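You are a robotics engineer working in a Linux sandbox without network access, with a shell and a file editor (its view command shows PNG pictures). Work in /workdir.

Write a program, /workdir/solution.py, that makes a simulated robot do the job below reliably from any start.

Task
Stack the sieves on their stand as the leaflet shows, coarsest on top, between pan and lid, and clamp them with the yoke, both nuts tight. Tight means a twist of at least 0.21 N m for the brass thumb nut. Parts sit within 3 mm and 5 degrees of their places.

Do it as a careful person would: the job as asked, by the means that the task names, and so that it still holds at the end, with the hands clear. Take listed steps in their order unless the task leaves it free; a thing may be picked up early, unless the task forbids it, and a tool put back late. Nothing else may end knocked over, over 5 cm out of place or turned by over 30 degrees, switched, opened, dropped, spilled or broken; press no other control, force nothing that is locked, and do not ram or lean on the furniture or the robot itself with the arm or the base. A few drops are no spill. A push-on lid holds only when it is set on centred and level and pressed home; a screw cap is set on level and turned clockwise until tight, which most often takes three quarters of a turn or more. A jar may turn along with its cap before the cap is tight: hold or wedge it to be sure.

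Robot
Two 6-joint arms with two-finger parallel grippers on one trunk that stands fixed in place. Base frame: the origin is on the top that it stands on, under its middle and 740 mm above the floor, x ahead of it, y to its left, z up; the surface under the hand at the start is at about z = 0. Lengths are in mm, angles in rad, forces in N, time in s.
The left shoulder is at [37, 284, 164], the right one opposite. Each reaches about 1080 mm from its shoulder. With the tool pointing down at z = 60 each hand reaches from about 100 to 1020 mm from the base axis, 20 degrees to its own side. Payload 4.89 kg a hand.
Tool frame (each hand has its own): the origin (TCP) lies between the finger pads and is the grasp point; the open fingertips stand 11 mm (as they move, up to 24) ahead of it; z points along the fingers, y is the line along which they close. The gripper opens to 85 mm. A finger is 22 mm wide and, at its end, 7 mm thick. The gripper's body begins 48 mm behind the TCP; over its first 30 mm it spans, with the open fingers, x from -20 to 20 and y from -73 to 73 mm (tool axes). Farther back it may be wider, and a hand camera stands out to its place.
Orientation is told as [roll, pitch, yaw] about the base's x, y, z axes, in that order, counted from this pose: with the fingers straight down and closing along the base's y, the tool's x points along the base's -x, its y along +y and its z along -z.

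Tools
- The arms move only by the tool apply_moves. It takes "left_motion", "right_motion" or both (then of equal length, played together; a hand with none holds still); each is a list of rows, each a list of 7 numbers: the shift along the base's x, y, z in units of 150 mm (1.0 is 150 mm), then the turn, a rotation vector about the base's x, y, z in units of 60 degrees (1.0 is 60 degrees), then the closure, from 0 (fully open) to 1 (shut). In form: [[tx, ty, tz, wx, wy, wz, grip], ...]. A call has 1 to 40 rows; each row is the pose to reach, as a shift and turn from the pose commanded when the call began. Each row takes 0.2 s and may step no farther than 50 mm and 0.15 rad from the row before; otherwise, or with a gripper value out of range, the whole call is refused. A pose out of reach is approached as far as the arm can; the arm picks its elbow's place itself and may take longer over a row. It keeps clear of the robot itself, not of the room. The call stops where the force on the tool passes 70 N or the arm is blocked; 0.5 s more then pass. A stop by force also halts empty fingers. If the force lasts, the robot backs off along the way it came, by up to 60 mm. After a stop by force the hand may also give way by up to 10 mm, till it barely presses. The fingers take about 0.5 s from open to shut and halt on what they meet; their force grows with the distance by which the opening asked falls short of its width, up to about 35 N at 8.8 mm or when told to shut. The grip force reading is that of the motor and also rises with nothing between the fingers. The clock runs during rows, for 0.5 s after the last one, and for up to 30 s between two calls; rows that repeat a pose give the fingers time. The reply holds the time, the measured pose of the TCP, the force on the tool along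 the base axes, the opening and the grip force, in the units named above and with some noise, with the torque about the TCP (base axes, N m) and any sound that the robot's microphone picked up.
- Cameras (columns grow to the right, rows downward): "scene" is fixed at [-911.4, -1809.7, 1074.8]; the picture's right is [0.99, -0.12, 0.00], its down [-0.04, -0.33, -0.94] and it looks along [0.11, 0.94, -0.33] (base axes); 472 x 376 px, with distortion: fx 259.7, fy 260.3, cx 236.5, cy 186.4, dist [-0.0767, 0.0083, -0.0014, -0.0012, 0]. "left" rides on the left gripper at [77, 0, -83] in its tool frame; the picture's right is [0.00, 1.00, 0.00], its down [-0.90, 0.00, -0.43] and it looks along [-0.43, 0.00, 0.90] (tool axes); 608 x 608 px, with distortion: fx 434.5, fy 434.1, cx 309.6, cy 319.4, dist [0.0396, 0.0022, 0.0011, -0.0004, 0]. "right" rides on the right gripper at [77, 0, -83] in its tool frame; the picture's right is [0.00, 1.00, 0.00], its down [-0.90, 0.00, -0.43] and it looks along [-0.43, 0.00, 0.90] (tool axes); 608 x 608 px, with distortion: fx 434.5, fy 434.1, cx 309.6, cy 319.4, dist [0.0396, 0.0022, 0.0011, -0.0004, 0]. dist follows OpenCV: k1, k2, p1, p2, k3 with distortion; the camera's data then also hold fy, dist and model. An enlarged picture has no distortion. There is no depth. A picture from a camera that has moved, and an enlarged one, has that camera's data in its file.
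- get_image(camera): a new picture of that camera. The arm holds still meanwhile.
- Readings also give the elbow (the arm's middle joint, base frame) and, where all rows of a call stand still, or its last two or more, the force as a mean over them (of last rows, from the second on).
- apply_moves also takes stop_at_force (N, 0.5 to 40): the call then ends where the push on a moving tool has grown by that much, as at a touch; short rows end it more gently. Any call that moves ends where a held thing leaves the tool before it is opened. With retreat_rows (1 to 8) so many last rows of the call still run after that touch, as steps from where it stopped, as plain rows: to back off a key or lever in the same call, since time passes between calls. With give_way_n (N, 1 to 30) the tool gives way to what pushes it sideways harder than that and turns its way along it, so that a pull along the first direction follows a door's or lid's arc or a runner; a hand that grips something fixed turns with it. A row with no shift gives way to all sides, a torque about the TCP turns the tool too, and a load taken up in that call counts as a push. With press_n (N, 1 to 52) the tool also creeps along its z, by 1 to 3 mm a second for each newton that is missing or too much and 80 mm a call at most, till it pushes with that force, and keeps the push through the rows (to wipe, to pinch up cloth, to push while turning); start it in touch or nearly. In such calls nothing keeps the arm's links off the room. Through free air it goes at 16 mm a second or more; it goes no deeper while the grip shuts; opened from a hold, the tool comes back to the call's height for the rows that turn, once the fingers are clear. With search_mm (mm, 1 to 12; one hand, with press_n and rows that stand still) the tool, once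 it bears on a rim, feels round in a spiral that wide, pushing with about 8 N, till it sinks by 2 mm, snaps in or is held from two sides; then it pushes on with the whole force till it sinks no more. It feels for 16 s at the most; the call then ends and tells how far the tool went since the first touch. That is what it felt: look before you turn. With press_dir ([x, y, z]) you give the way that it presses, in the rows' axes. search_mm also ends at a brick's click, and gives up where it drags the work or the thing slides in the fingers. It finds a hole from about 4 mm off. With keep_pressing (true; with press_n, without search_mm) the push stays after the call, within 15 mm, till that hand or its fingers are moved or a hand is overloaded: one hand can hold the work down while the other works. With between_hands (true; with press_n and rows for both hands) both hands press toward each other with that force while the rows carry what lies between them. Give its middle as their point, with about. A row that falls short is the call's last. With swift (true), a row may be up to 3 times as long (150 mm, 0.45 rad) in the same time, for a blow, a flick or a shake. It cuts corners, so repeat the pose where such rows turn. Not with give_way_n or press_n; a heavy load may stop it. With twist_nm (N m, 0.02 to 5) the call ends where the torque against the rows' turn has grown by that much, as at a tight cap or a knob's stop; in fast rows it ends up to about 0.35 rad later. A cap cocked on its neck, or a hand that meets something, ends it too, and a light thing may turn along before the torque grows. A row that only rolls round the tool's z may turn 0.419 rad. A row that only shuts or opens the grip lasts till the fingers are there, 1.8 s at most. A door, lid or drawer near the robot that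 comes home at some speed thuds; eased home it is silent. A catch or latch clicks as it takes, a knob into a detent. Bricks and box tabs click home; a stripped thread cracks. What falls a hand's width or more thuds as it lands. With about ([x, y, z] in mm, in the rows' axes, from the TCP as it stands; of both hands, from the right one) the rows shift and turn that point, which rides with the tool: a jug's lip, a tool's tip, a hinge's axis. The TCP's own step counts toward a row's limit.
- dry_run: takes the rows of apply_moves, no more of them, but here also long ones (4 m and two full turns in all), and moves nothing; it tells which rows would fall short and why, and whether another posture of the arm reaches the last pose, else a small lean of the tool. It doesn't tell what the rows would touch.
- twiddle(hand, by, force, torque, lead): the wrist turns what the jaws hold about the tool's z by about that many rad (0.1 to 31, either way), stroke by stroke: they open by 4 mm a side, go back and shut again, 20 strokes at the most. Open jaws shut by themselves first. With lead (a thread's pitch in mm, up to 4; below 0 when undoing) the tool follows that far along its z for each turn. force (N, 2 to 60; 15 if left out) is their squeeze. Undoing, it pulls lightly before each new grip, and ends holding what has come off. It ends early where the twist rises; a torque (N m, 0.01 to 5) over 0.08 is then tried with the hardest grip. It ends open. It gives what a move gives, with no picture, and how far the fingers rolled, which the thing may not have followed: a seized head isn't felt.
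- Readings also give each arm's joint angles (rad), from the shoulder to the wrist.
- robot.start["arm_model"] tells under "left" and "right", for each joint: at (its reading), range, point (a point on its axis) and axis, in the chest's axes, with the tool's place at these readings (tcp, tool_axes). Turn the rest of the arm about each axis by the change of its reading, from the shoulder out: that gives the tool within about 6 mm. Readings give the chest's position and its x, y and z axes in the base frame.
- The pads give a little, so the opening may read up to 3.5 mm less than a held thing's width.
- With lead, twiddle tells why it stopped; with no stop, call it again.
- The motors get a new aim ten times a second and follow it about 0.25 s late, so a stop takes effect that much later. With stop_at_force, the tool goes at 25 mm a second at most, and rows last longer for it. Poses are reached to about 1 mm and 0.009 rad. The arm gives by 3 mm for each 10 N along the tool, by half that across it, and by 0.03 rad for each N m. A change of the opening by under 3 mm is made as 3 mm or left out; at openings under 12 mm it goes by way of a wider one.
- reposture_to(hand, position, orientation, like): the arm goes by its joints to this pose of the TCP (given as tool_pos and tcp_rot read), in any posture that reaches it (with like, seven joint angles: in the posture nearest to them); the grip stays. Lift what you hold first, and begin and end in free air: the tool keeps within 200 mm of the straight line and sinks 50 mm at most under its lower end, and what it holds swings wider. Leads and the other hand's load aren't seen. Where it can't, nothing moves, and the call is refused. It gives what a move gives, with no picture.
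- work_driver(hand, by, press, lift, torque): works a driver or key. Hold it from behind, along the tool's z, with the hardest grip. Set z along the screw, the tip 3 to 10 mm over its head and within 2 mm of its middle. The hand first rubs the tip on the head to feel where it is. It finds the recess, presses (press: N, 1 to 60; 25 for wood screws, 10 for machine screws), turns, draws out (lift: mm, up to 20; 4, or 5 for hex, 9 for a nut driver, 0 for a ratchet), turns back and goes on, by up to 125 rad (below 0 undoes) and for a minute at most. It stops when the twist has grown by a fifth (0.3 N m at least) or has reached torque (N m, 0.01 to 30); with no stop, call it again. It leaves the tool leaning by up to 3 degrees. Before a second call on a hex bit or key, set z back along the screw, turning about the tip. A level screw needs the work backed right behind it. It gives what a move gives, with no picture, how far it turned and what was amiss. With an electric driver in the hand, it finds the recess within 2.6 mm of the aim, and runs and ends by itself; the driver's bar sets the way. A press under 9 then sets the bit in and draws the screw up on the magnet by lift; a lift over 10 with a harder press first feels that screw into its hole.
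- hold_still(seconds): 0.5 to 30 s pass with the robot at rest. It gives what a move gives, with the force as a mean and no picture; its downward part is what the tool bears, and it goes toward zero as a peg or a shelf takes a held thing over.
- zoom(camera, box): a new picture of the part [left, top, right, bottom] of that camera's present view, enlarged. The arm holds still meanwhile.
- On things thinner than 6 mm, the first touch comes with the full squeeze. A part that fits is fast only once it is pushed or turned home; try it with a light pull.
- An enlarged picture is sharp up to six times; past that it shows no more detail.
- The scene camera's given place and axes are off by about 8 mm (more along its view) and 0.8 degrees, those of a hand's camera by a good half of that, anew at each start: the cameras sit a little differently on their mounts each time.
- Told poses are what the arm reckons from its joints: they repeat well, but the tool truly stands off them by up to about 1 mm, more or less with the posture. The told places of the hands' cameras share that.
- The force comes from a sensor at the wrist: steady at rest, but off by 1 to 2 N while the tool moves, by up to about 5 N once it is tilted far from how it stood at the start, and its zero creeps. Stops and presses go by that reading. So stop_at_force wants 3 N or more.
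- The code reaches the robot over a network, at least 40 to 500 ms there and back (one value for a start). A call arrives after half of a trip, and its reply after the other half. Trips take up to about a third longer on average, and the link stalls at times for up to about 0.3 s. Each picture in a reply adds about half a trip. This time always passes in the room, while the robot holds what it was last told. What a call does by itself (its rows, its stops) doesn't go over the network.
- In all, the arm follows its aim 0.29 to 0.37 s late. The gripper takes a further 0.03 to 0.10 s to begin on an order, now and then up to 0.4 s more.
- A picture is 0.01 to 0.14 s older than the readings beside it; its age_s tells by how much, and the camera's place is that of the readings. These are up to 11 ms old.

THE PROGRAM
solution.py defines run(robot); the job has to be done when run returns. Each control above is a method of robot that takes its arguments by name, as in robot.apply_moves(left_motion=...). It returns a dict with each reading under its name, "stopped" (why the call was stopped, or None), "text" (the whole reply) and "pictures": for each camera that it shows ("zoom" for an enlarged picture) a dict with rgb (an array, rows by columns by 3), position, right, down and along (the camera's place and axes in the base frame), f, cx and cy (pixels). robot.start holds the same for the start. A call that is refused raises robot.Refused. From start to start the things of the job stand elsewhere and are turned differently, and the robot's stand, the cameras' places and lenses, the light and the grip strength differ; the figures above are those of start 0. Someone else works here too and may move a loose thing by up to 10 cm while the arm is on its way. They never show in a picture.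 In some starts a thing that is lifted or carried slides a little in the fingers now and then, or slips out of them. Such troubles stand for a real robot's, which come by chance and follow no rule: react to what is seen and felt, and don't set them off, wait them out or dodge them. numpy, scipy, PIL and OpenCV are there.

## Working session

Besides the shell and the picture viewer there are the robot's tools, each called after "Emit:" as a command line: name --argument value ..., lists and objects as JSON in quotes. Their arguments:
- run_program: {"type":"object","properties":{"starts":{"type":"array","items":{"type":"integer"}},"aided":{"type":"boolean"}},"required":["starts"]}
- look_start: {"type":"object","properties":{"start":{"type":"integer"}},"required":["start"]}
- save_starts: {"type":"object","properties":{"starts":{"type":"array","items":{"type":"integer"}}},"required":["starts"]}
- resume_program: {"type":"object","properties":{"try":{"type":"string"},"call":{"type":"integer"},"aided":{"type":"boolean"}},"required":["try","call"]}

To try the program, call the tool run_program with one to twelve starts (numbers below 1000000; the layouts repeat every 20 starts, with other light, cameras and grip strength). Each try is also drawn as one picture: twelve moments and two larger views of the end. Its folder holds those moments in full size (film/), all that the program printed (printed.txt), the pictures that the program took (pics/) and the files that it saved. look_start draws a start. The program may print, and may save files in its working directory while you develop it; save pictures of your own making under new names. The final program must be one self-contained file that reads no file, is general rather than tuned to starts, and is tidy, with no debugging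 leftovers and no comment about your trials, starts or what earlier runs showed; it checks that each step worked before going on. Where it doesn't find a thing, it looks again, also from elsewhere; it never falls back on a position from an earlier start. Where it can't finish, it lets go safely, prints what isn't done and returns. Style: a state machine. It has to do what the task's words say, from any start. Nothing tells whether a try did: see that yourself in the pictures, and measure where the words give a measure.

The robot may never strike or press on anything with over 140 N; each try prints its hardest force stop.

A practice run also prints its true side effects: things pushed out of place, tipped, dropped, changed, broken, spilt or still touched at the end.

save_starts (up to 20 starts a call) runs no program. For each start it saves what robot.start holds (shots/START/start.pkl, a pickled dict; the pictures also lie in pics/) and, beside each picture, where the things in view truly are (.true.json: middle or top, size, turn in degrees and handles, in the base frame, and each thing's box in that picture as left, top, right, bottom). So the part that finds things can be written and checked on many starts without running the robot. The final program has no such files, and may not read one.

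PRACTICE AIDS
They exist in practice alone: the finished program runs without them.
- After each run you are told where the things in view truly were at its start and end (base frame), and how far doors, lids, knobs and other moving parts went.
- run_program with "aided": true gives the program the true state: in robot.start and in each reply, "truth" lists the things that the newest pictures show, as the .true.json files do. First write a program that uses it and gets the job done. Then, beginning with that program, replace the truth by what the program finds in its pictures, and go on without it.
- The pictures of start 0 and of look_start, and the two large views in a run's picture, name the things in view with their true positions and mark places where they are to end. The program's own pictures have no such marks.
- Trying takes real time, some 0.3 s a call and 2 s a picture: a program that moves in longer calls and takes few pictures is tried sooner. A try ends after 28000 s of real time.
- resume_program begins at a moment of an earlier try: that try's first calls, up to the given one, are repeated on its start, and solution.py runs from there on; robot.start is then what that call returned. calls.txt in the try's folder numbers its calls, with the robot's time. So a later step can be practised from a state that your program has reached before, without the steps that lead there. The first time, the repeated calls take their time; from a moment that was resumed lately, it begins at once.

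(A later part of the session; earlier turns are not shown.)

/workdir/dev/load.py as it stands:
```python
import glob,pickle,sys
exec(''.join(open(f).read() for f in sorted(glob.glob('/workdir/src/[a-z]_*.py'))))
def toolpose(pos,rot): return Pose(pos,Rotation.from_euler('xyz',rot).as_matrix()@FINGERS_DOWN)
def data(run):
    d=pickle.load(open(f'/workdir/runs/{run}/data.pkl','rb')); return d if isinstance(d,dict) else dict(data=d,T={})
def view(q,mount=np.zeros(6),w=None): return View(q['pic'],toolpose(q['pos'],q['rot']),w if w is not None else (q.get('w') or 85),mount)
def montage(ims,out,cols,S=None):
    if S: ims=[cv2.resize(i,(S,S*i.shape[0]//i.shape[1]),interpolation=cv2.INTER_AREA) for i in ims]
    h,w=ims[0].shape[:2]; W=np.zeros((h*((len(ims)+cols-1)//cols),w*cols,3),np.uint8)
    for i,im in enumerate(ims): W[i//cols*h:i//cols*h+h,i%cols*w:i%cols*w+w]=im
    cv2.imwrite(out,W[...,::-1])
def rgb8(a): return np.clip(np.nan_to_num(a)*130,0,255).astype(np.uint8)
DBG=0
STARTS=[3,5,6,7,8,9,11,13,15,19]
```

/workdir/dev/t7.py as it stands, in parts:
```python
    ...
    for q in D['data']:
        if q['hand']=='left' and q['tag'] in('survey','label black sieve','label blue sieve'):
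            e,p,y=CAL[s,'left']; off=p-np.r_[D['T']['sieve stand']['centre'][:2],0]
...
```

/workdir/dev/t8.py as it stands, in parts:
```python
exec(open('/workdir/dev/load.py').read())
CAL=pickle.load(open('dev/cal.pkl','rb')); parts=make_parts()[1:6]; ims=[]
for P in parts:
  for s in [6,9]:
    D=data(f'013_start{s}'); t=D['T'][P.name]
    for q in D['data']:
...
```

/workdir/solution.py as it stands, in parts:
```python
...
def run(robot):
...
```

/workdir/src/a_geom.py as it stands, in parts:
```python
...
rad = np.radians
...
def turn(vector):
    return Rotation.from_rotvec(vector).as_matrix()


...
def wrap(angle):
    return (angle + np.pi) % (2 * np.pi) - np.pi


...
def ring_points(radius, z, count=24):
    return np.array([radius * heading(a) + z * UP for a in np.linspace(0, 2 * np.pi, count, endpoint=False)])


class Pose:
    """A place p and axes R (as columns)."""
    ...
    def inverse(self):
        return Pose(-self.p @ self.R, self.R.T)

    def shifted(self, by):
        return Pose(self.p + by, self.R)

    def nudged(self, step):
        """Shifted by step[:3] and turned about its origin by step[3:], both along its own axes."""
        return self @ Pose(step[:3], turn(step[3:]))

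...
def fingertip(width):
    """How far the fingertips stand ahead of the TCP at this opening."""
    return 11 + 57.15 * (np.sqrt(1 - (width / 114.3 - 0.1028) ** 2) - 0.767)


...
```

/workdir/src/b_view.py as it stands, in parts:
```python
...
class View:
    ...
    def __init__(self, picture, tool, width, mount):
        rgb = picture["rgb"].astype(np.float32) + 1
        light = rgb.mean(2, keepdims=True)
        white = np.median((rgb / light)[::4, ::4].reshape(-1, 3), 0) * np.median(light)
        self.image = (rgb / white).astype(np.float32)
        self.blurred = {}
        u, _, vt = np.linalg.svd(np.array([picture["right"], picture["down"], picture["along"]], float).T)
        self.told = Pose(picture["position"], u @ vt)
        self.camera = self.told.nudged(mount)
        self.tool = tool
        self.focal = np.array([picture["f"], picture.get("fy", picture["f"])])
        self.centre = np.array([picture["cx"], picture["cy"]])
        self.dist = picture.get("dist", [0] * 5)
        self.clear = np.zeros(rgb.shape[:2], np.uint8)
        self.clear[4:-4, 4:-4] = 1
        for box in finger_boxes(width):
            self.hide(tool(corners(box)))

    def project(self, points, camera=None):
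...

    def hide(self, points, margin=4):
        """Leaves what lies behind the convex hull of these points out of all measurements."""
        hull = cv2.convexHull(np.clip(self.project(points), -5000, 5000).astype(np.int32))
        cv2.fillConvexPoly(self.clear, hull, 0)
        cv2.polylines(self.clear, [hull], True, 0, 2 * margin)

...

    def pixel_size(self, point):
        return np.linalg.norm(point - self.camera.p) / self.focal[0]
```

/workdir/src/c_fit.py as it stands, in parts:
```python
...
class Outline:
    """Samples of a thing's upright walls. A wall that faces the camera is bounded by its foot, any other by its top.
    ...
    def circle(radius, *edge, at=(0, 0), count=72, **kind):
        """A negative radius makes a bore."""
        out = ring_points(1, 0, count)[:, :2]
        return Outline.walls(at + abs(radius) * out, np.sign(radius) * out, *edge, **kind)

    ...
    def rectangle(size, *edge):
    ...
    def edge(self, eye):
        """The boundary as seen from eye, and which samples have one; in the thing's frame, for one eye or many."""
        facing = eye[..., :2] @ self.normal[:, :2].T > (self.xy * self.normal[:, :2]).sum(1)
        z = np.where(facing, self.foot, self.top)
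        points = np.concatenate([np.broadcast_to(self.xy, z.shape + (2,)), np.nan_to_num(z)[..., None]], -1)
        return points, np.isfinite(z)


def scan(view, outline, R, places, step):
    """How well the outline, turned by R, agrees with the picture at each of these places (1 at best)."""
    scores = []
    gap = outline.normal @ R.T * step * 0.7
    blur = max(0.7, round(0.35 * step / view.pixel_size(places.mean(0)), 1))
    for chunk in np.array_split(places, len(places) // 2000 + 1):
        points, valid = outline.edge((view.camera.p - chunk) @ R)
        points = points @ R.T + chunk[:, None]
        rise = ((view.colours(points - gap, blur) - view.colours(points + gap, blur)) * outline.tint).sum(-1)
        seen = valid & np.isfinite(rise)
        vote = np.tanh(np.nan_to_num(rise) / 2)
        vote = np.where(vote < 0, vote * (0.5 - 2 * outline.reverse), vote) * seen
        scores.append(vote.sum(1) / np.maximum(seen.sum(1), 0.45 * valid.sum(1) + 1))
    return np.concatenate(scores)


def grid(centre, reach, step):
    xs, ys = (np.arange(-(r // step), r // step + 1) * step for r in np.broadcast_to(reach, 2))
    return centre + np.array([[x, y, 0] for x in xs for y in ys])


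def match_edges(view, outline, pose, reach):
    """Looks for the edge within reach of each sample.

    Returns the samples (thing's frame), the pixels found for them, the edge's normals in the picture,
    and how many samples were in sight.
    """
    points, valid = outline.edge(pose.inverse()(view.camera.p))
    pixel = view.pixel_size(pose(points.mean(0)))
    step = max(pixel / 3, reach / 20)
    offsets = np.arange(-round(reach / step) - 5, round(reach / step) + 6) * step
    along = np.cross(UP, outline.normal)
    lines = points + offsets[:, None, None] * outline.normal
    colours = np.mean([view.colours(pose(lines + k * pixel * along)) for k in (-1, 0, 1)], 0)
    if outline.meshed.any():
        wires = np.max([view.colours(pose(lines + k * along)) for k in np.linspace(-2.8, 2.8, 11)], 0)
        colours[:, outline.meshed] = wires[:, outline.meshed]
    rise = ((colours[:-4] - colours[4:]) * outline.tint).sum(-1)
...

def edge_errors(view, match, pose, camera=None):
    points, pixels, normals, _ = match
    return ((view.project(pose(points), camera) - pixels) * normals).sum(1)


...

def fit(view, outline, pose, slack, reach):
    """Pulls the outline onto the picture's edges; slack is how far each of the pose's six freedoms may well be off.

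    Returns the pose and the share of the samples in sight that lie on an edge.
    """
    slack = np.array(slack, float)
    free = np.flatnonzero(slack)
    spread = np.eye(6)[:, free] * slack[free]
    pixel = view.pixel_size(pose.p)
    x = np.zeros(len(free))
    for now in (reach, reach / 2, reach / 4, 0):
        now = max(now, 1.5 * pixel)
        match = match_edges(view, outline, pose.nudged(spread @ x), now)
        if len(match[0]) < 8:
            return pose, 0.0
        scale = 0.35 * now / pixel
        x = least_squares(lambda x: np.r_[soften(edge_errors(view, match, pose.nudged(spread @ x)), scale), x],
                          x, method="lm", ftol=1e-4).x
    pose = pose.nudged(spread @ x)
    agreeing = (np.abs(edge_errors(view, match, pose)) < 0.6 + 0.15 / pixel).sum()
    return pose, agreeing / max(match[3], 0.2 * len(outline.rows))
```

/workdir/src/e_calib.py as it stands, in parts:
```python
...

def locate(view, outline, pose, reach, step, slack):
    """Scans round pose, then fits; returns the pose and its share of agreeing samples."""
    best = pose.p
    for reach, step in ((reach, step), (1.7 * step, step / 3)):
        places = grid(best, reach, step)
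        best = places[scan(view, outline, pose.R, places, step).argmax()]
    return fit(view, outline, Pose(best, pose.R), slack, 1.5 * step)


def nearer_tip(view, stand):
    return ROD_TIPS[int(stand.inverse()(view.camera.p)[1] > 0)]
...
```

View /workdir/pics/a.png

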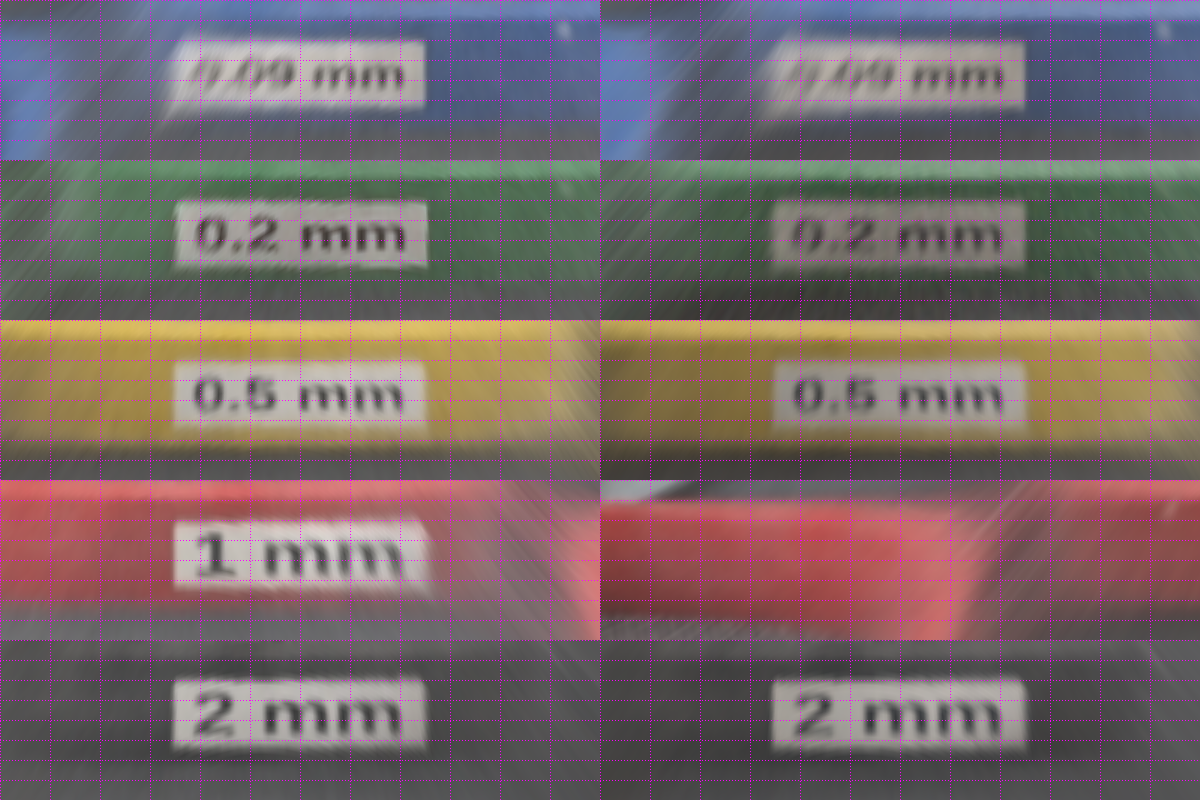

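```bash
cd /workdir && grep -h -i -E "rolled|strokes|twist" runs/01[012]_start0/printed.txt | cut -c1-420 | sed -n '1,3p;9,14p'; grep -h -i "short\|in reach" runs/00[78]_start0/printed.txt | cut -c1-300 | head -3; python3 -c "
import pickle; s=pickle.load(open('shots/3/start.pkl','rb')); print(list(s)); m=s['arm_model']['right']; print(type(m), list(m)); print(m['joints'][0] if 'joints' in m else m); print(s['chest position'])" | cut -c1-700
```

```text
right t 247.5 [303.9, -111.8, 242.6] [-0.012, -0.009, 0.504] F [-0.2, 0.1, 0.0] T [-0.02, -0.03, 0.01] w 41.4 0.1 None ['stopped', 'text', 'clock', 'fingers rolled', 'strokes', 'truth', 'pictures']
   TEXT ['fingers rolled: 6.301', 'strokes: 4']
right t 310.1 [304.0, -112.2, 238.5] [0.003, -0.002, -2.123] F [0.2, 0.3, 0.3] T [-0.04, 0.01, 0.0] w 42.2 0.1 None ['stopped', 'text', 'clock', 'fingers rolled', 'strokes', 'truth', 'pictures']
right t 347.6 [304.1, -112.0, 236.6] [0.002, -0.012, -0.705] F [0.0, 0.2, 0.2] T [-0.02, -0.02, 0.0] w 40.7 0.1 None ['stopped', 'text', 'clock', 'fingers rolled', 'strokes', 'truth', 'pictures']
   TEXT ['fingers rolled: 7.994', 'strokes: 4']
right t 434.1 [304.2, 31.4, 240.1] [0.0, 0.0, -1.752] F [-0.1, 0.6, 0.4] T [-0.08, -0.01, 0.02] w 41.4 0.1 None ['stopped', 'text', 'clock', 'fingers rolled', 'strokes', 'truth', 'pictures']
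   TEXT ['fingers rolled: 17.977', 'strokes: 7']
right t 493.4 [304.8, 32.7, 237.9] [-0.012, -0.01, -0.67] F [0.3, 0.7, 0.4] T [-0.11, 0.04, 0.01] w 42.2 0.0 None ['stopped', 'text', 'clock', 'fingers rolled', 'strokes', 'truth', 'pictures']
   TEXT ['fingers rolled: 14.626', 'strokes: 6']
right [233, -315, 34] [ 0.  0. 90.] right hand would fall short: row 2, 3 (row 2: the arm would meet the robot's body; short by 19.0 mm and 0.0 rad; no clear posture reaches the last pose from here; it does with the tool turned by [-0.192, -0.192, 0.0] rad about the base axes) ['stopped', 'text', 'r
right [184, -265, 34] [ 0.  0. 90.] right hand would fall short: row 2, 3 (row 2: the arm would meet the robot's body; short by 25.0 mm and 0.0 rad; no clear posture reaches the last pose from here; it does with the tool turned by [0.0, -0.262, 0.0] rad about the base axes) ['stopped', 'text', 'righ
right [233, -333, 34] [ 0.  0. 90.] right hand would fall short: row 2, 3 (row 2: the arm would meet the robot's body; short by 41.0 mm and 0.0 rad; no clear posture reaches the last pose from here; it does with the tool turned by [-0.192, -0.192, 0.0] rad about the base axes) ['stopped', 'text', 'r
['stopped', 'text', 'clock', 'left_tool_pos', 'left_tcp_rot', 'left_force', 'left_torque', 'left_width', 'left_finger_force', 'left_joint angles', 'left_elbow', 'right_tool_pos', 'right_tcp_rot', 'right_force', 'right_torque', 'right_width', 'right_finger_force', 'right_joint angles', 'right_elbow', 'chest position', 'chest axes', 'pictures', 'arm_model']
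<class 'dict'> ['at', 'range', 'point', 'axis', 'slides', 'tcp', 'tool_axes']
{'at': [-0.07226, 0.24295, 0.0, 1.52786, 1.77081, 1.57027, -0.07261], 'range': [[-2.96706, 2.96706], [-1.65806, 1.95477], [0.0, 0.0], [0.03491, 2.86234], [-1.15192, 4.76475], [-2.96706, 2.96706], [-3.05433, 3.05433]], 'point': [[60.0, -420.0, 0.0], [70.0, -282.4, 0.0], [70.0, -282.4, 0.0], [162.5, -420.4, 412.6], [545.7, -448.1, 334.7], [554.8, -321.4, 334.7], [654.6, -328.6, 234.7]], 'axis': [[0.0, 0.0, 1.0], [0.0721, 0.9974, 0.0], [0.0, 0.0, 0.0], [0.0721, 0.9974, 0.0], [-0.0721, -0.9974, 0.0], [-0.9974, 0.0721, -0.0001], [0.0002, 0.0006, -1.0]], 'slides': [False, False, False, False, False, False, False], 'tcp': [654.6, -328.5, 92.7], 'tool_axes': [[-1.0, -0.0005, -0.0002], [-0.0005, 1.0,
[0.0, -0.0, 163.9]
```

```bash
cd /workdir && rm src/e_calib.py && python3 - <<'E'
s=open('src/c_fit.py').read()
s=s.replace('''def grid(centre, reach, step):
    xs, ys = (np.arange(-(r // step), r // step + 1) * step for r in np.broadcast_to(reach, 2))
    return centre + np.array([[x, y, 0] for x in xs for y in ys])
''','''def grid(centre, reach, step):
    xs, ys = (np.arange(-(r // step), r // step + 1) * step for r in np.broadcast_to(reach, 2))
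    return centre + np.stack(np.meshgrid(xs, ys, [0.0]), -1).reshape(-1, 3)


def best_places(view, outline, places, step, count):
    """The best few of these places for a round outline, each well apart from the others."""
    places = places[view.within(places)]
    if len(places):
        scores = scan(view, outline, np.eye(3), places, step)
        for _ in range(count):
            if scores.max() > 0.15:
                best = places[scores.argmax()]
                yield best
                scores[np.linalg.norm(places - best, axis=1) < 6 * step] = 0


def best_yaw(view, outline, place):
    yaws = rad(np.arange(90, 270, 3))
    return max(yaws, key=lambda yaw: scan(view, outline, turn(yaw * UP), place[None], 5)[0])
''')
s+='''

def locate(view, outline, pose, reach, step, slack):
    """Scans round pose, then fits; returns the pose and its share of agreeing samples."""
    best = pose.p
    for reach, step in ((reach, step), (1.7 * step, step / 3)):
        places = grid(best, reach, step)
        best = places[scan(view, outline, pose.R, places, step).argmax()]
    return fit(view, outline, Pose(best, pose.R), slack, 1.5 * step)
'''
open('src/c_fit.py','w').write(s)
s=open('src/b_view.py').read()
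s=s.replace('''    def hide(self''','''    def within(self, points):
        """Which of these points fall inside the picture."""
        pixels = self.project(points)
        return ((pixels > 0) & (pixels < self.clear.shape[::-1])).all(-1)

    def hide(self''').replace("        self.tool = tool\n","")
open('src/b_view.py','w').write(s)
E
cat > src/d_parts.py <<'E'


# ---------------------------------------------------------------- the things of the job

def tint(hue, gain):
    """Weights of red, green and blue that pick out this hue (degrees) from any grey."""
    return gain * np.cos(rad(hue - np.array([0, 120, 240]))) / 1.5


LIGHT = np.full(3, 5.0)
STEEL_ON_TEAL = np.array([12.0, 0.0, 0.0])

RIM, BORE, WALL_HEIGHT, PITCH = 53.0, 50.5, 35.0, 27.0
LABEL_HALF_ANGLE = 25
BASE_SIZE, BASE_TOP, RING_TOP = np.array([139.4, 199.4]), 23.0, 28.4
ROD_SPAN, ROD_TOP, THREAD_PITCH = 72.0, 225.0, 1.25
RODS = np.array([[0, ROD_SPAN, 0], [0, -ROD_SPAN, 0]])

BASE = Outline.rectangle(BASE_SIZE, 21.0, 5.5, tint(183, 40))
RING = Outline.circle(57, RING_TOP, None, STEEL_ON_TEAL) + Outline.circle(-51, RING_TOP, None, STEEL_ON_TEAL)
ROD_TIP = Outline.circle(4, -1, None, 4 * LIGHT, 0.7, count=48) + Outline.circle(3, 0, None, 4 * LIGHT, 0.9, count=48)


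class Part:
    """A loose thing of the job; seat is its place in the stand's frame, pose where it was last seen."""

    labelled = False
    agreement = 0.6     # share of its outline that has to show
    rest = 4.0          # height of its underside on the tray
    entry = 8.0         # how far above its landing it begins to enter
    thread = 0.0        # how far above its seat it lands
    spins = rad(np.arange(0, 360, 12))

    def __init__(self, name, hue, seat, outline):
        self.name, self.hue, self.seat, self.outline = name, hue, seat, outline
        self.mark = outline
        self.pose = None

    def hull(self):
        return np.vstack([ring_points(self.radius, z, 32) for z in np.linspace(0, self.height, 4)])

    def has_colour(self, view, pose):
        hue, saturation, _ = view.shade(pose(self.skin))
        if self.hue is None:
            return saturation < 0.075
        return saturation > 0.07 and abs(wrap(rad(hue - self.hue))) < rad(14)

    def grips(self):
        """Poses of the tool in the part's frame, each with its cost."""
        for yaw, lean, cost in self.leans:
            R = turn(rad(yaw) * UP) @ FINGERS_DOWN @ turn([0, -rad(lean), 0])
            tips = np.array([[x, 0, fingertip(self.width)] for x in (-11, 11)]) @ R.T
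            pinch = R @ [4 * np.sign(lean), 0, 16]
            yield Pose(self.pinch - [pinch[0], pinch[1], tips[:, 2].min()], R), cost


class Dish(Part):
    """The pan or a sieve, pinched by its wall."""

    radius, height, width, opening = RIM, WALL_HEIGHT, 4.0, 20.0
    pinch = np.array([51.3, 0, 17.0])
    leans = [(yaw, lean, cost) for yaw in (90, -90) for lean, cost in ((0, 0), (15, 6))]
    skin = ring_points(51.8, WALL_HEIGHT - 1)
    floor = np.vstack([ring_points(22, 12), ring_points(12, 12)])

    def wall_to_floor(self, view, pose):
        return view.shade(pose(self.skin))[2] / view.shade(pose(self.floor), 2.5)[2]


class Pan(Dish):
    agreement = 0.5

    def __init__(self, seat):
        rim = Outline.circle(RIM, WALL_HEIGHT, None, LIGHT, 0.5) + Outline.circle(-BORE, WALL_HEIGHT, None, LIGHT, 0.5)
        super().__init__("pan", None, seat, rim)

    def has_colour(self, view, pose):
        grey_floor = view.shade(pose(self.floor))[1] < 0.06
        return super().has_colour(view, pose) and grey_floor and self.wall_to_floor(view, pose) > 0.8


class Sieve(Dish):
    labelled = True

    def __init__(self, name, hue, seat):
        super().__init__(name, hue, seat, Outline.circle(RIM, WALL_HEIGHT, 8.0, tint(hue, 18))
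                         + Outline.circle(-BORE, WALL_HEIGHT, 10.0, tint(hue, 18)))


class BlackSieve(Dish):
    labelled = True
    agreement = 0.24

    def __init__(self, seat):
        walls = Outline.circle(RIM, WALL_HEIGHT, 8.0, -LIGHT, 0.4) + Outline.circle(-BORE, WALL_HEIGHT, 10.0, -LIGHT, meshed=True)
        sheen = Outline.circle(RIM, np.nan, WALL_HEIGHT, 3 * LIGHT) + Outline.circle(-BORE, np.nan, WALL_HEIGHT, 3 * LIGHT)
        super().__init__("black sieve", None, seat, walls + sheen)
        self.mark = walls

    def has_colour(self, view, pose):
        return super().has_colour(view, pose) and self.wall_to_floor(view, pose) < 0.86


class Lid(Part):
    radius, height, width, opening = RIM, 37.0, 18.0, 43.0
    pinch = np.array([0, 0, 15.5])
    leans = [(0, 0, 0), (0, 15, 6)]
    skin = ring_points(40, 11)

    def __init__(self, seat):
        super().__init__("lid", None, seat, Outline.circle(52.6, 11, None, LIGHT, 0.6) + Outline.circle(9, 35, 11, -LIGHT, count=36))

    def has_colour(self, view, pose):
        dark_knob = view.shade(pose(ring_points(4, 37)))[2] < 0.85 * view.shade(pose(self.skin))[2]
        return super().has_colour(view, pose) and dark_knob

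    def hull(self):
        return np.vstack([ring_points(RIM, 0, 32), ring_points(RIM, 11, 32), ring_points(9, 24, 8), ring_points(9, 37, 8)])


class Yoke(Part):
    radius, height, width, opening = 92.0, 12.0, 36.0, 50.0
    rest, entry = 11.0, 29.0
    spins = [0, np.pi]
    pinch = np.array([0, 0, 1.2])
    leans = [(0, lean, abs(lean - 25) / 5) for lean in (0, 12, 25, 33, 40, 46)]
    skin = np.array([[x, y, 12.0] for x in (-85, -55, -35, -18, 18, 35, 55, 85) for y in (-11, 11)])

    def __init__(self, seat):
        orange = tint(24, 14)
        bore = Outline.circle(-10.3, 12, None, orange, count=32)
        holes = [Outline.circle(-4.55, 12, None, orange, at=(x, 0), count=32) for x in (-ROD_SPAN, ROD_SPAN)]
        super().__init__("yoke", 24, seat, sum(holes, bore + Outline.rectangle(np.array([180.0, 36.0]), 12, 0, orange)))
        self.mark = bore

    def hull(self):
        return np.array([[x, y, z] for x in range(-90, 91, 10) for y in (-18, 18) for z in (0, 12)], float)


class Nut(Part):
    radius, height, width, opening = 14.0, 16.0, 27.7, 43.0
    entry, thread = 9.7, 7.3
    pinch = np.array([0, 0, 7.5])
    leans = [(0, 0, 0), (0, 12, 6), (0, 22, 10)]
    skin = ring_points(8.7, 16)

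    def __init__(self, name, seat):
        brass = tint(43, 14)
        super().__init__(name, 43, seat, Outline.circle(13.45, 16, 6.5, brass, count=48) + Outline.circle(-4.2, 16, None, brass, count=32))


def make_parts():
    """The parts in the leaflet's order: the sieves go from 0.09 mm (blue) up to 2 mm (black), labels to the front."""
    levels = [Pose([0, 0, BASE_TOP + i * PITCH]) for i in range(7)]
    yoke = Pose.level(levels[6].p + 11 * UP, np.pi / 2)
    return [Pan(levels[0]), Sieve("blue sieve", 221, levels[1]), Sieve("green sieve", 127, levels[2]),
            Sieve("yellow sieve", 45, levels[3]), Sieve("red sieve", 2, levels[4]), BlackSieve(levels[5]),
            Lid(levels[6]), Yoke(yoke),
            Nut("first nut", Pose(yoke.p + 12 * UP + RODS[0])), Nut("second nut", Pose(yoke.p + 12 * UP + RODS[1]))]
E
python3 - <<'E'
s=open('/workdir/src/b_view.py').read()
s=s.replace('''    def pixel_size''','''    def shade(self, points, blur=0.7):
        """Hue (degrees), saturation and brightness of what is seen at these points; NaN if most are hidden."""
        colours = self.colours(points, blur)
        colours = colours[np.isfinite(colours[:, 0])]
        if len(colours) < len(points) / 3:
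            return np.nan, np.nan, np.nan
        colour = np.median(colours, 0)
        across = colour @ np.exp(1j * rad([0, 120, 240])) / 1.5
        return np.degrees(np.angle(across)), abs(across) / colour.mean(), colour.mean()

    def pixel_size''')
open('/workdir/src/b_view.py','w').write(s)
E
cat > src/e_sight.py <<'E'


# ---------------------------------------------------------------- finding things in pictures

WORK_AREA = np.array([370.0, 0.0, 0.0]), (260, 620)


def sight_stand(view):
    """The stand anywhere in the picture, by its ring or, where that is covered, by its teal base; or None."""
    places = grid(*WORK_AREA, 5)
    guesses = list(best_places(view, RING, places, 5, 4))
    found = []
    for guess in guesses:
        pose = Pose.level(guess, best_yaw(view, BASE, guess))
        found.append(locate(view, BASE, pose, 10, 3, [5, 5, 0, 0, 0, 0.1]))
    pose, share = max(found, key=lambda item: item[1], default=(None, 0))
    return pose if share > 0.35 else None


def sight_rod(view, near, reach):
    """The middle of the rod's tip within reach of near, or None."""
    pose, share = locate(view, ROD_TIP, Pose(near), reach, 0.6, [1, 1, 0, 0, 0, 0])
    return pose.p if share > 0.3 else None


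def sight_part(view, part, centre, reach, height):
    """The part within reach of centre, its underside at about this height; or None."""
    step = 2.5 if part.radius < 20 else 4
    found = []
    for place in best_places(view, part.mark, grid([centre[0], centre[1], height], reach, step), step, 6):
        yaw = best_yaw(view, part.outline, place) if isinstance(part, Yoke) else 0.0
        pose, share = measure(view, part, Pose.level(place, yaw), 2 * step)
        if share > part.agreement and part.has_colour(view, pose):
            found.append((share - 0.001 * np.linalg.norm(pose.p[:2] - centre[:2]), pose))
    return max(found, key=lambda item: item[0], default=(0, None))[1]


def measure(view, part, pose, reach):
    """The part's pose near the given one, taken as level unless it plainly isn't; and its share of agreeing samples."""
    spin = 0.1 * isinstance(part, Yoke)
    pose, _ = locate(view, part.outline, pose, reach, 2.5, [3, 3, 5, 0, 0, spin])
    tilted, tilted_share = fit(view, part.outline, pose, [3, 3, 5, 0.15, 0.15, spin], 3)
    level, level_share = fit(view, part.outline, Pose.level(tilted.p, pose.yaw), [3, 3, 5, 0, 0, spin], 2.5)
    if tilted.tilt > rad(2.5) and tilted_share > 1.15 * level_share:
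        return tilted, tilted_share
    return level, level_share


def sight_held(view, part, tool, held):
    """The part's pose in the tool's frame; between the pads it may have slid and swung from held. None if not seen."""
    pads = Pose([0, 0, 16])
    slides = np.array([[x, 0, z] for x in np.arange(-9, 9.1, 1.5) for z in np.arange(-4.5, 12.1, 1.5)]) @ tool.R.T
    guesses = []
    for swing in rad(np.arange(-15, 16, 5)):
        pose = tool @ pads.nudged([0, 0, 0, 0, swing, 0]) @ pads.inverse() @ held
        scores = scan(view, part.outline, pose.R, pose.p + slides, 1.8)
        guesses.append((scores.max() - 0.2 * abs(swing), pose.shifted(slides[scores.argmax()])))
    expected = tool @ held
    spin = 0.05 * isinstance(part, Yoke)
    free, free_share = fit(view, part.outline, max(guesses, key=lambda item: item[0])[1], [2, 2, 3, 0.1, 0.1, spin], 2.5)
    fixed, fixed_share = max((fit(view, part.outline, Pose(p, expected.R), [2, 2, 3, 0, 0, spin], 2) for p in (expected.p, free.p)),
                             key=lambda item: item[1])
    swung = np.arccos(min(1, free.R[:, 2] @ expected.R[:, 2])) > rad(1.5) and free_share > 1.1 * fixed_share
    pose, share = (free, free_share) if swung else (fixed, fixed_share)
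    return tool.inverse() @ pose if share > 0.6 * part.agreement else None


def sight_label(view, pose):
    """The sieve's pose with x turned to its label, or None if no end of the label shows."""
    wall = np.stack([ring_points(RIM + 0.2, z, 360) for z in np.linspace(17, 26, 7)])
    eye = pose.inverse()(view.camera.p)
    facing = (wall[0, :, :2] @ eye[:2] / RIM - RIM) / eye[2] > 0.1
    white = np.where(facing, view.colours(pose(wall)).min(-1).mean(0), np.nan)
    best, best_score = None, 0.3
    for middle in range(360):
        inside = white[(middle + np.arange(-LABEL_HALF_ANGLE, LABEL_HALF_ANGLE + 1)) % 360]
        steps = []
        for side in (-1, 1):
            end = middle + side * LABEL_HALF_ANGLE
            label, bare = (white[(end + way * side * np.arange(1, 4)) % 360].mean() for way in (-1, 1))
            if np.isfinite(label + bare) and np.isfinite(inside).sum() > 15:
                lift = min(label, 1.5 * np.nanmedian(inside) - 0.5 * bare) - bare
                steps.append(lift / bare + 0.1 * (label - bare))
        if steps and min(steps) > 0.3 and sum(steps) > best_score:
            best, best_score = middle, sum(steps)
    return None if best is None else pose @ Pose.level([0, 0, 0], rad(best))


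def solve_mount(sightings, stand):
    """The camera's mount error and the stand's pose that best explain sightings of known points of the stand.

    Each sighting is (told camera, the point as seen in the camera's frame, the point in the stand's frame, the weight
    of its distance). Also returns the largest miss.
    """
    slack = np.array([4, 4, 4, 0.006, 0.006, 0.006, 20, 20, 0.02])

    def misses(x):
        pose = Pose.level(stand.p + [x[6], x[7], 0], stand.yaw + x[8])
        rows = []
        for told, seen, point, weight in sightings:
            due = told.nudged(x[:6]).inverse()(pose(point))
            far, due_far = np.linalg.norm(seen), np.linalg.norm(due)
            rows.append([*(seen * due_far / far - due), weight * (far - due_far)])
        return np.ravel(rows), pose

    x = least_squares(lambda x: np.r_[misses(x * slack)[0] / 0.4, x], np.zeros(9), method="lm").x * slack
    miss, pose = misses(x)
    return x[:6], pose, np.abs(miss).max()
E
cat > dev/t9.py <<'E'
exec(open('/workdir/dev/load.py').read())
import time
CAL=pickle.load(open('dev/cal.pkl','rb')); parts=make_parts()[:9]
for s in STARTS:
    D=data(f'013_start{s}'); out=[]; t0=time.time()
    for q in D['data']:
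        if (s,q['hand']) not in CAL or not (q['tag']=='survey' or q['tag'].startswith('label')): continue
        e,p,y=CAL[s,q['hand']]; v=view(q,e)
        if q['tag']=='survey':
            st=sight_stand(view(q)); out.append('stand '+('none' if st is None else f"{np.linalg.norm(st.p-p):.0f}/{np.degrees(wrap(st.yaw-y-np.pi)):.1f}"))
            for P in parts:
                po=sight_part(v,P,*WORK_AREA,P.rest); ts=[t for n,t in D['T'].items() if P.name.replace('first ','') in n]
                own=(ts[0]['centre'][1]>p[1])==(q['hand']=='left')
                d=None if po is None else min(np.linalg.norm(po.p[:2]-t['centre'][:2]) for t in ts)
                if (d is None and own) or (d is not None and (d>3.5 or po.tilt>0)): out.append(f"{P.name} {d} {po and po.tilt}")
        else:
            P=[P for P in parts if P.name==q['tag'][6:]][0]; t=D['T'][P.name]; po=sight_part(v,P,np.array(t['centre']),30,4)
            l=po and sight_label(v,po); out.append(f"{P.name[:3]} {l and round(np.degrees(wrap(l.yaw-rad(t['yaw']+270))))}")
    print(s,out,round(time.time()-t0))
E
python3 dev/t9.py
```

```text
3 ['stand 7/-0.0', 'black sieve None None', 'stand 3/-0.5', 'first nut 5.384661969226194 0.0', 'gre 0', 'blu 0', 'yel 0', 'red 0', 'bla 2'] 38
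5 ['stand 8/0.1', 'black sieve None None', 'stand 1/0.0', 'red sieve 5.772403139421933 0.0', 'first nut 3.7569523163195084 0.0', 'gre -1', 'blu 0', 'yel 0', 'red 0', 'bla 0'] 36
6 ['stand 11/-0.0', 'black sieve 156.95066614532 0.08576569774301959', 'stand 7/-0.5', 'black sieve 547.7657952511553 0.0', 'first nut 4.458949464086224 0.0', 'gre 0', 'blu 0', 'yel 0', 'red 0', 'bla 0'] 39
7 ['stand 10/0.2', 'black sieve None None', 'stand 7/0.2', 'black sieve 544.782464793191 0.09681939288357766', 'yoke 1.0230545319404531 1.4901161193847656e-08', 'first nut 4.690048502377614 0.22143184838681723', 'gre 0', 'blu 0', 'yel 0', 'red 0', 'bla 0'] 36
8 ['stand 10/-0.2', 'stand 3/0.3', 'black sieve 550.439003828256 0.0', 'gre 0', 'blu 0', 'yel 0', 'red 0', 'bla 0'] 33
9 ['stand 8/-0.4', 'black sieve None None', 'stand 11/0.0', 'black sieve 542.0036009713442 0.07900561431273646', 'yoke 1.53880449372828 1.4901161193847656e-08', 'first nut 5.684683621292453 0.0', 'gre 0', 'blu -1', 'yel 0', 'red None', 'bla 0'] 37
11 ['stand 8/-0.0', 'stand 3/-0.1', 'yoke 0.796565106210169 1.4901161193847656e-08', 'gre 0', 'blu -1', 'yel 0', 'red 0', 'bla -1'] 35
13 ['stand 11/-0.1', 'stand 4/0.2', 'black sieve 691.3678983815613 0.07583536941922836', 'first nut 5.487633888356805 0.1911703398998859', 'gre 0', 'blu 0', 'yel 0', 'red 0', 'bla 0'] 32
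15 ['stand 6/-0.3', 'first nut 4.573696427834869 0.0', 'gre 0'] 14
19 ['stand 7/-0.7', 'stand 8/-0.4', 'black sieve 696.966403973942 0.08973477917359923', 'first nut 4.658571728803584 0.0', 'gre 0', 'blu 0', 'yel 0', 'red 0', 'bla 0'] 32
```

```bash
cd /workdir && python3 - <<'E'
s=open('src/a_geom.py').read()
s=s.replace("return Rotation.from_rotvec(vector).as_matrix()","return cv2.Rodrigues(np.asarray(vector, float))[0]")
open('src/a_geom.py','w').write(s)
s=open('src/c_fit.py').read()
a=s.index('def edge_errors'); 
s=s[:a]+'''def fit(view, outline, pose, slack, reach):
    """Pulls the outline onto the picture's edges; slack is how far each of the pose's six freedoms may well be off.

    Returns the pose and the share of the samples in sight that lie on an edge.
    """
    spread = np.diag(slack)[:, np.flatnonzero(slack)]
    unit = np.eye(spread.shape[1])
    pixel = view.pixel_size(pose.p)
    x = np.zeros(len(unit))
    for now in np.maximum([reach, reach / 2, reach / 4, 0], 1.5 * pixel):
        points, pixels, normals, in_sight = match_edges(view, outline, pose.nudged(spread @ x), now)
        if len(points) < 8:
            return pose, 0.0
        errors, *moved = (((view.project(pose.nudged(spread @ at)(points)) - pixels) * normals).sum(1)
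                          for at in (x, *(x + 0.01 * unit)))
        slopes = (np.array(moved) - errors).T / 0.01
        step = np.zeros(len(unit))
        for _ in range(6):
            weighted = slopes.T / (1 + ((errors + slopes @ step) * pixel / (0.35 * now)) ** 2)
            step = -np.linalg.solve(weighted @ slopes + unit, weighted @ errors + x)
        x = x + step
    agreeing = (np.abs(errors + slopes @ step) < 0.6 + 0.15 / pixel).sum()
    return pose.nudged(spread @ x), agreeing / max(in_sight, 0.2 * len(outline.rows))


def home_in(view, outline, pose, reach, step):
    """The pose shifted sideways, by up to reach, to where the outline agrees best with the picture."""
    for reach, step in ((reach, step), (1.7 * step, step / 3)):
        places = grid(pose.p, reach, step)
        pose = Pose(places[scan(view, outline, pose.R, places, step).argmax()], pose.R)
    return pose
'''
s=s.replace("    blur = max(0.7, round(0.35 * step / view.pixel_size(places.mean(0)), 1))","    blur = max(0.7, round(0.7 * step / view.pixel_size(places.mean(0))) / 2)")
s=s.replace('''    yaws = rad(np.arange(90, 270, 3))
''','''    yaws = rad(np.arange(90, 270, 4))
''')
open('src/c_fit.py','w').write(s)
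s=open('src/e_sight.py').read()
a=s.index('def sight_stand'); b=s.index('def sight_held')
s=s[:a]+'''def sight_stand(view):
    """The stand with its ring in sight anywhere in the picture, or None."""
    for place in best_places(view, RING, grid(*WORK_AREA, 5), 5, 6):
        pose = sight_base(view, Pose.level(place, best_yaw(view, BASE, place)), 10)
        if pose:
            return pose
    return None


def sight_base(view, near, reach):
    """The stand by its teal base, within reach of near; or None."""
    pose, share = fit(view, BASE, home_in(view, BASE, near, reach, 3), [5, 5, 0, 0, 0, 0.1], 4)
    return pose if share > 0.4 else None


def sight_rod(view, near, reach):
    """The middle of the rod's tip within reach of near, or None."""
    pose, share = fit(view, ROD_TIP, home_in(view, ROD_TIP, Pose(near), reach, 0.6), [1, 1, 0, 0, 0, 0], 0.3)
    return pose.p if share > 0.3 else None


def sight_part(view, part, centre, reach, height):
    """The part within reach of centre, its underside at about this height; or None."""
    step = 2.5 if part.radius < 20 else 4
    found = []
    for place in best_places(view, part.mark, grid([centre[0], centre[1], height], reach, step), step, 8):
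        pose = home_in(view, part.mark, Pose(place), step, step)
        if isinstance(part, Yoke):
            pose = Pose.level(pose.p, best_yaw(view, part.outline, pose.p))
        if part.has_colour(view, pose):
            pose, share = measure(view, part, pose)
            if share > part.agreement and part.has_colour(view, pose):
                found.append((share - 0.003 * np.linalg.norm(pose.p[:2] - centre[:2]), pose))
    return max(found, key=lambda item: item[0], default=(0, None))[1]


def measure(view, part, near):
    """The part's pose, taken as level unless it plainly isn't, and its share of agreeing samples."""
    spin = 0.1 * isinstance(part, Yoke)
    near = home_in(view, part.outline, near, 5, 2.5)
    large = part.radius / view.pixel_size(near.p) > 25
    level, level_share = fit(view, part.outline, Pose.level(near.p, near.yaw), [3, 3, 5 * large, 0, 0, spin], 2.5)
    if large:
        tilted, tilted_share = fit(view, part.outline, near, [3, 3, 5, 0.15, 0.15, spin], 4)
        if tilted.tilt > rad(2.5) and tilted_share > 1.2 * level_share:
            return tilted, tilted_share
    return level, level_share


'''+s[b:]
open('src/e_sight.py','w').write(s)
s=open('src/d_parts.py').read()
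s=s.replace("""        self.mark = walls

    def has_colour(self, view, pose):
        return super().has_colour(view, pose) and self.wall_to_floor(view, pose) < 0.86
""","""        self.mark = sheen + Outline.circle(-44, 22, 12, -2 * LIGHT)

    def has_colour(self, view, pose):
        wall, mesh = view.colours(pose(self.skin)), view.colours(pose(ring_points(24, 16)), 2.5)
        darker = wall.sum(1) < 0.92 * mesh.sum(1)
        if DBG: print('   ',np.round(pose.p),darker.sum(),np.isfinite(wall + mesh).all(1).sum(),view.shade(pose(self.skin)))
        return super().has_colour(view, pose) and darker.sum() > 0.85 * np.isfinite(wall + mesh).all(1).sum()
""").replace("""    skin = ring_points(51.8, WALL_HEIGHT - 1)
    floor = np.vstack([ring_points(22, 12), ring_points(12, 12)])

    def wall_to_floor(self, view, pose):
        return view.shade(pose(self.skin))[2] / view.shade(pose(self.floor), 2.5)[2]
""","""    skin = ring_points(51.8, WALL_HEIGHT - 1)
""").replace("""        grey_floor = view.shade(pose(self.floor))[1] < 0.06
        return super().has_colour(view, pose) and grey_floor and self.wall_to_floor(view, pose) > 0.8
""","""        _, saturation, floor = view.shade(pose(ring_points(20, 10)), 2.5)
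        return super().has_colour(view, pose) and saturation < 0.06 and view.shade(pose(self.skin))[2] > 0.82 * floor
""")
open('src/d_parts.py','w').write(s)
E
sed -i 's/po.tilt>0)/po.tilt>.01)/' dev/t9.py; python3 dev/t9.py
```

```text
3 ['stand 7/-0.1', 'stand 3/-0.5', 'gre 0', 'blu 0', 'yel 0', 'red 0', 'bla 0'] 28
5 ['stand 8/0.1', 'stand 1/0.0', 'first nut None None', 'gre -1', 'blu 0', 'yel 0', 'red 0', 'bla 0'] 24
6 ['stand 11/-0.0', 'stand 7/-0.5', 'gre 0', 'blu 0', 'yel 0', 'red 0', 'bla 0'] 32
7 ['stand 10/0.2', 'stand 7/0.2', 'gre 0', 'blu 0', 'yel 0', 'red 0', 'bla 0'] 31
8 ['stand 10/-0.2', 'stand 3/0.3', 'gre 0', 'blu 0', 'yel 0', 'red 0', 'bla 0'] 28
9 ['stand 8/-0.4', 'black sieve None None', 'stand 11/0.0', 'gre 0', 'blu -1', 'yel 0', 'red None', 'bla 0'] 32
11 ['stand 8/-0.0', 'stand 3/-0.2', 'gre 0', 'blu -1', 'yel 0', 'red 0', 'bla -1'] 32
13 ['stand 11/-0.1', 'stand 2/0.1', 'gre 0', 'blu 0', 'yel 0', 'red 0', 'bla 0'] 33
15 ['stand 6/-0.3', 'gre 0'] 16
19 ['stand 7/-0.7', 'black sieve None None', 'stand 8/-0.4', 'gre 0', 'blu 0', 'yel 0', 'red 0', 'bla None'] 33
```

```bash
cd /workdir && cat > dev/t10.py <<'E'
exec(open('/workdir/dev/load.py').read())
CAL=pickle.load(open('dev/cal.pkl','rb')); parts=make_parts()
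DBG=1
for s,tag,hand,k in [(9,'survey','left',5),(19,'label black sieve','left',5),(5,'survey','right',8)]:
    D=data(f'013_start{s}'); q=[q for q in D['data'] if q['tag']==tag and q['hand']==hand][0]; v=view(q,CAL[s,hand][0]); P=parts[k]
    for n,t in D['T'].items():
        if P.name.replace('first ','') in n:
            m=Pose(np.r_[t['centre'][:2],4]); po,sh=measure(v,P,m); print(s,tag,np.round(po.p-m.p,1),sh,P.has_colour(v,po),v.shade(po(P.skin)))
import cProfile,pstats; DBG=0
cProfile.run('for P in parts[:9]: sight_part(v,P,*WORK_AREA,P.rest)','/tmp/p'); pstats.Stats('/tmp/p').sort_stats('tottime').print_stats(5)
E
python3 dev/t10.py | grep -v '^$' | cut -c1-200
```

```text
    [300. 307.   5.] 24 24 (np.float64(10.011244870968937), np.float64(0.014204987403017245), np.float32(0.64100915))
9 survey [0.2 0.1 0.8] 0.4790697674418605 True (np.float64(10.011244870968937), np.float64(0.014204987403017245), np.float32(0.64100915))
    [299. 316.   5.] 22 24 (np.float64(17.885168838256774), np.float64(0.024295320145523627), np.float32(0.6467604))
19 label black sieve [-1.2  0.3  0.8] 0.6712962962962963 True (np.float64(17.885168838256774), np.float64(0.024295320145523627), np.float32(0.6467604))
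5 survey [-1.6  0.4  0. ] 0.575 True (np.float64(40.40015908436822), np.float64(0.46420173944749166), np.float32(0.7924471))
5 survey [-0.9  0.5  0. ] 0.575 True (np.float64(40.07645183576751), np.float64(0.4611407059944012), np.float32(0.8125591))
Fri Dec 25 16:20:25 2026    /tmp/p
         196604 function calls (196244 primitive calls) in 14.453 seconds
   Ordered by: internal time
   List reduced from 199 to 5 due to restriction <5>
   ncalls  tottime  percall  cumtime  percall filename:lineno(function)
     2243    6.721    0.003    7.019    0.003 <string>:119(project)
      519    2.364    0.005   13.699    0.026 <string>:214(scan)
     3272    1.347    0.000    1.347    0.000 {remap}
     5456    0.950    0.000    0.950    0.000 {method 'reduce' of 'numpy.ufunc' objects}
     1636    0.663    0.000    9.350    0.006 <string>:141(colours)
```

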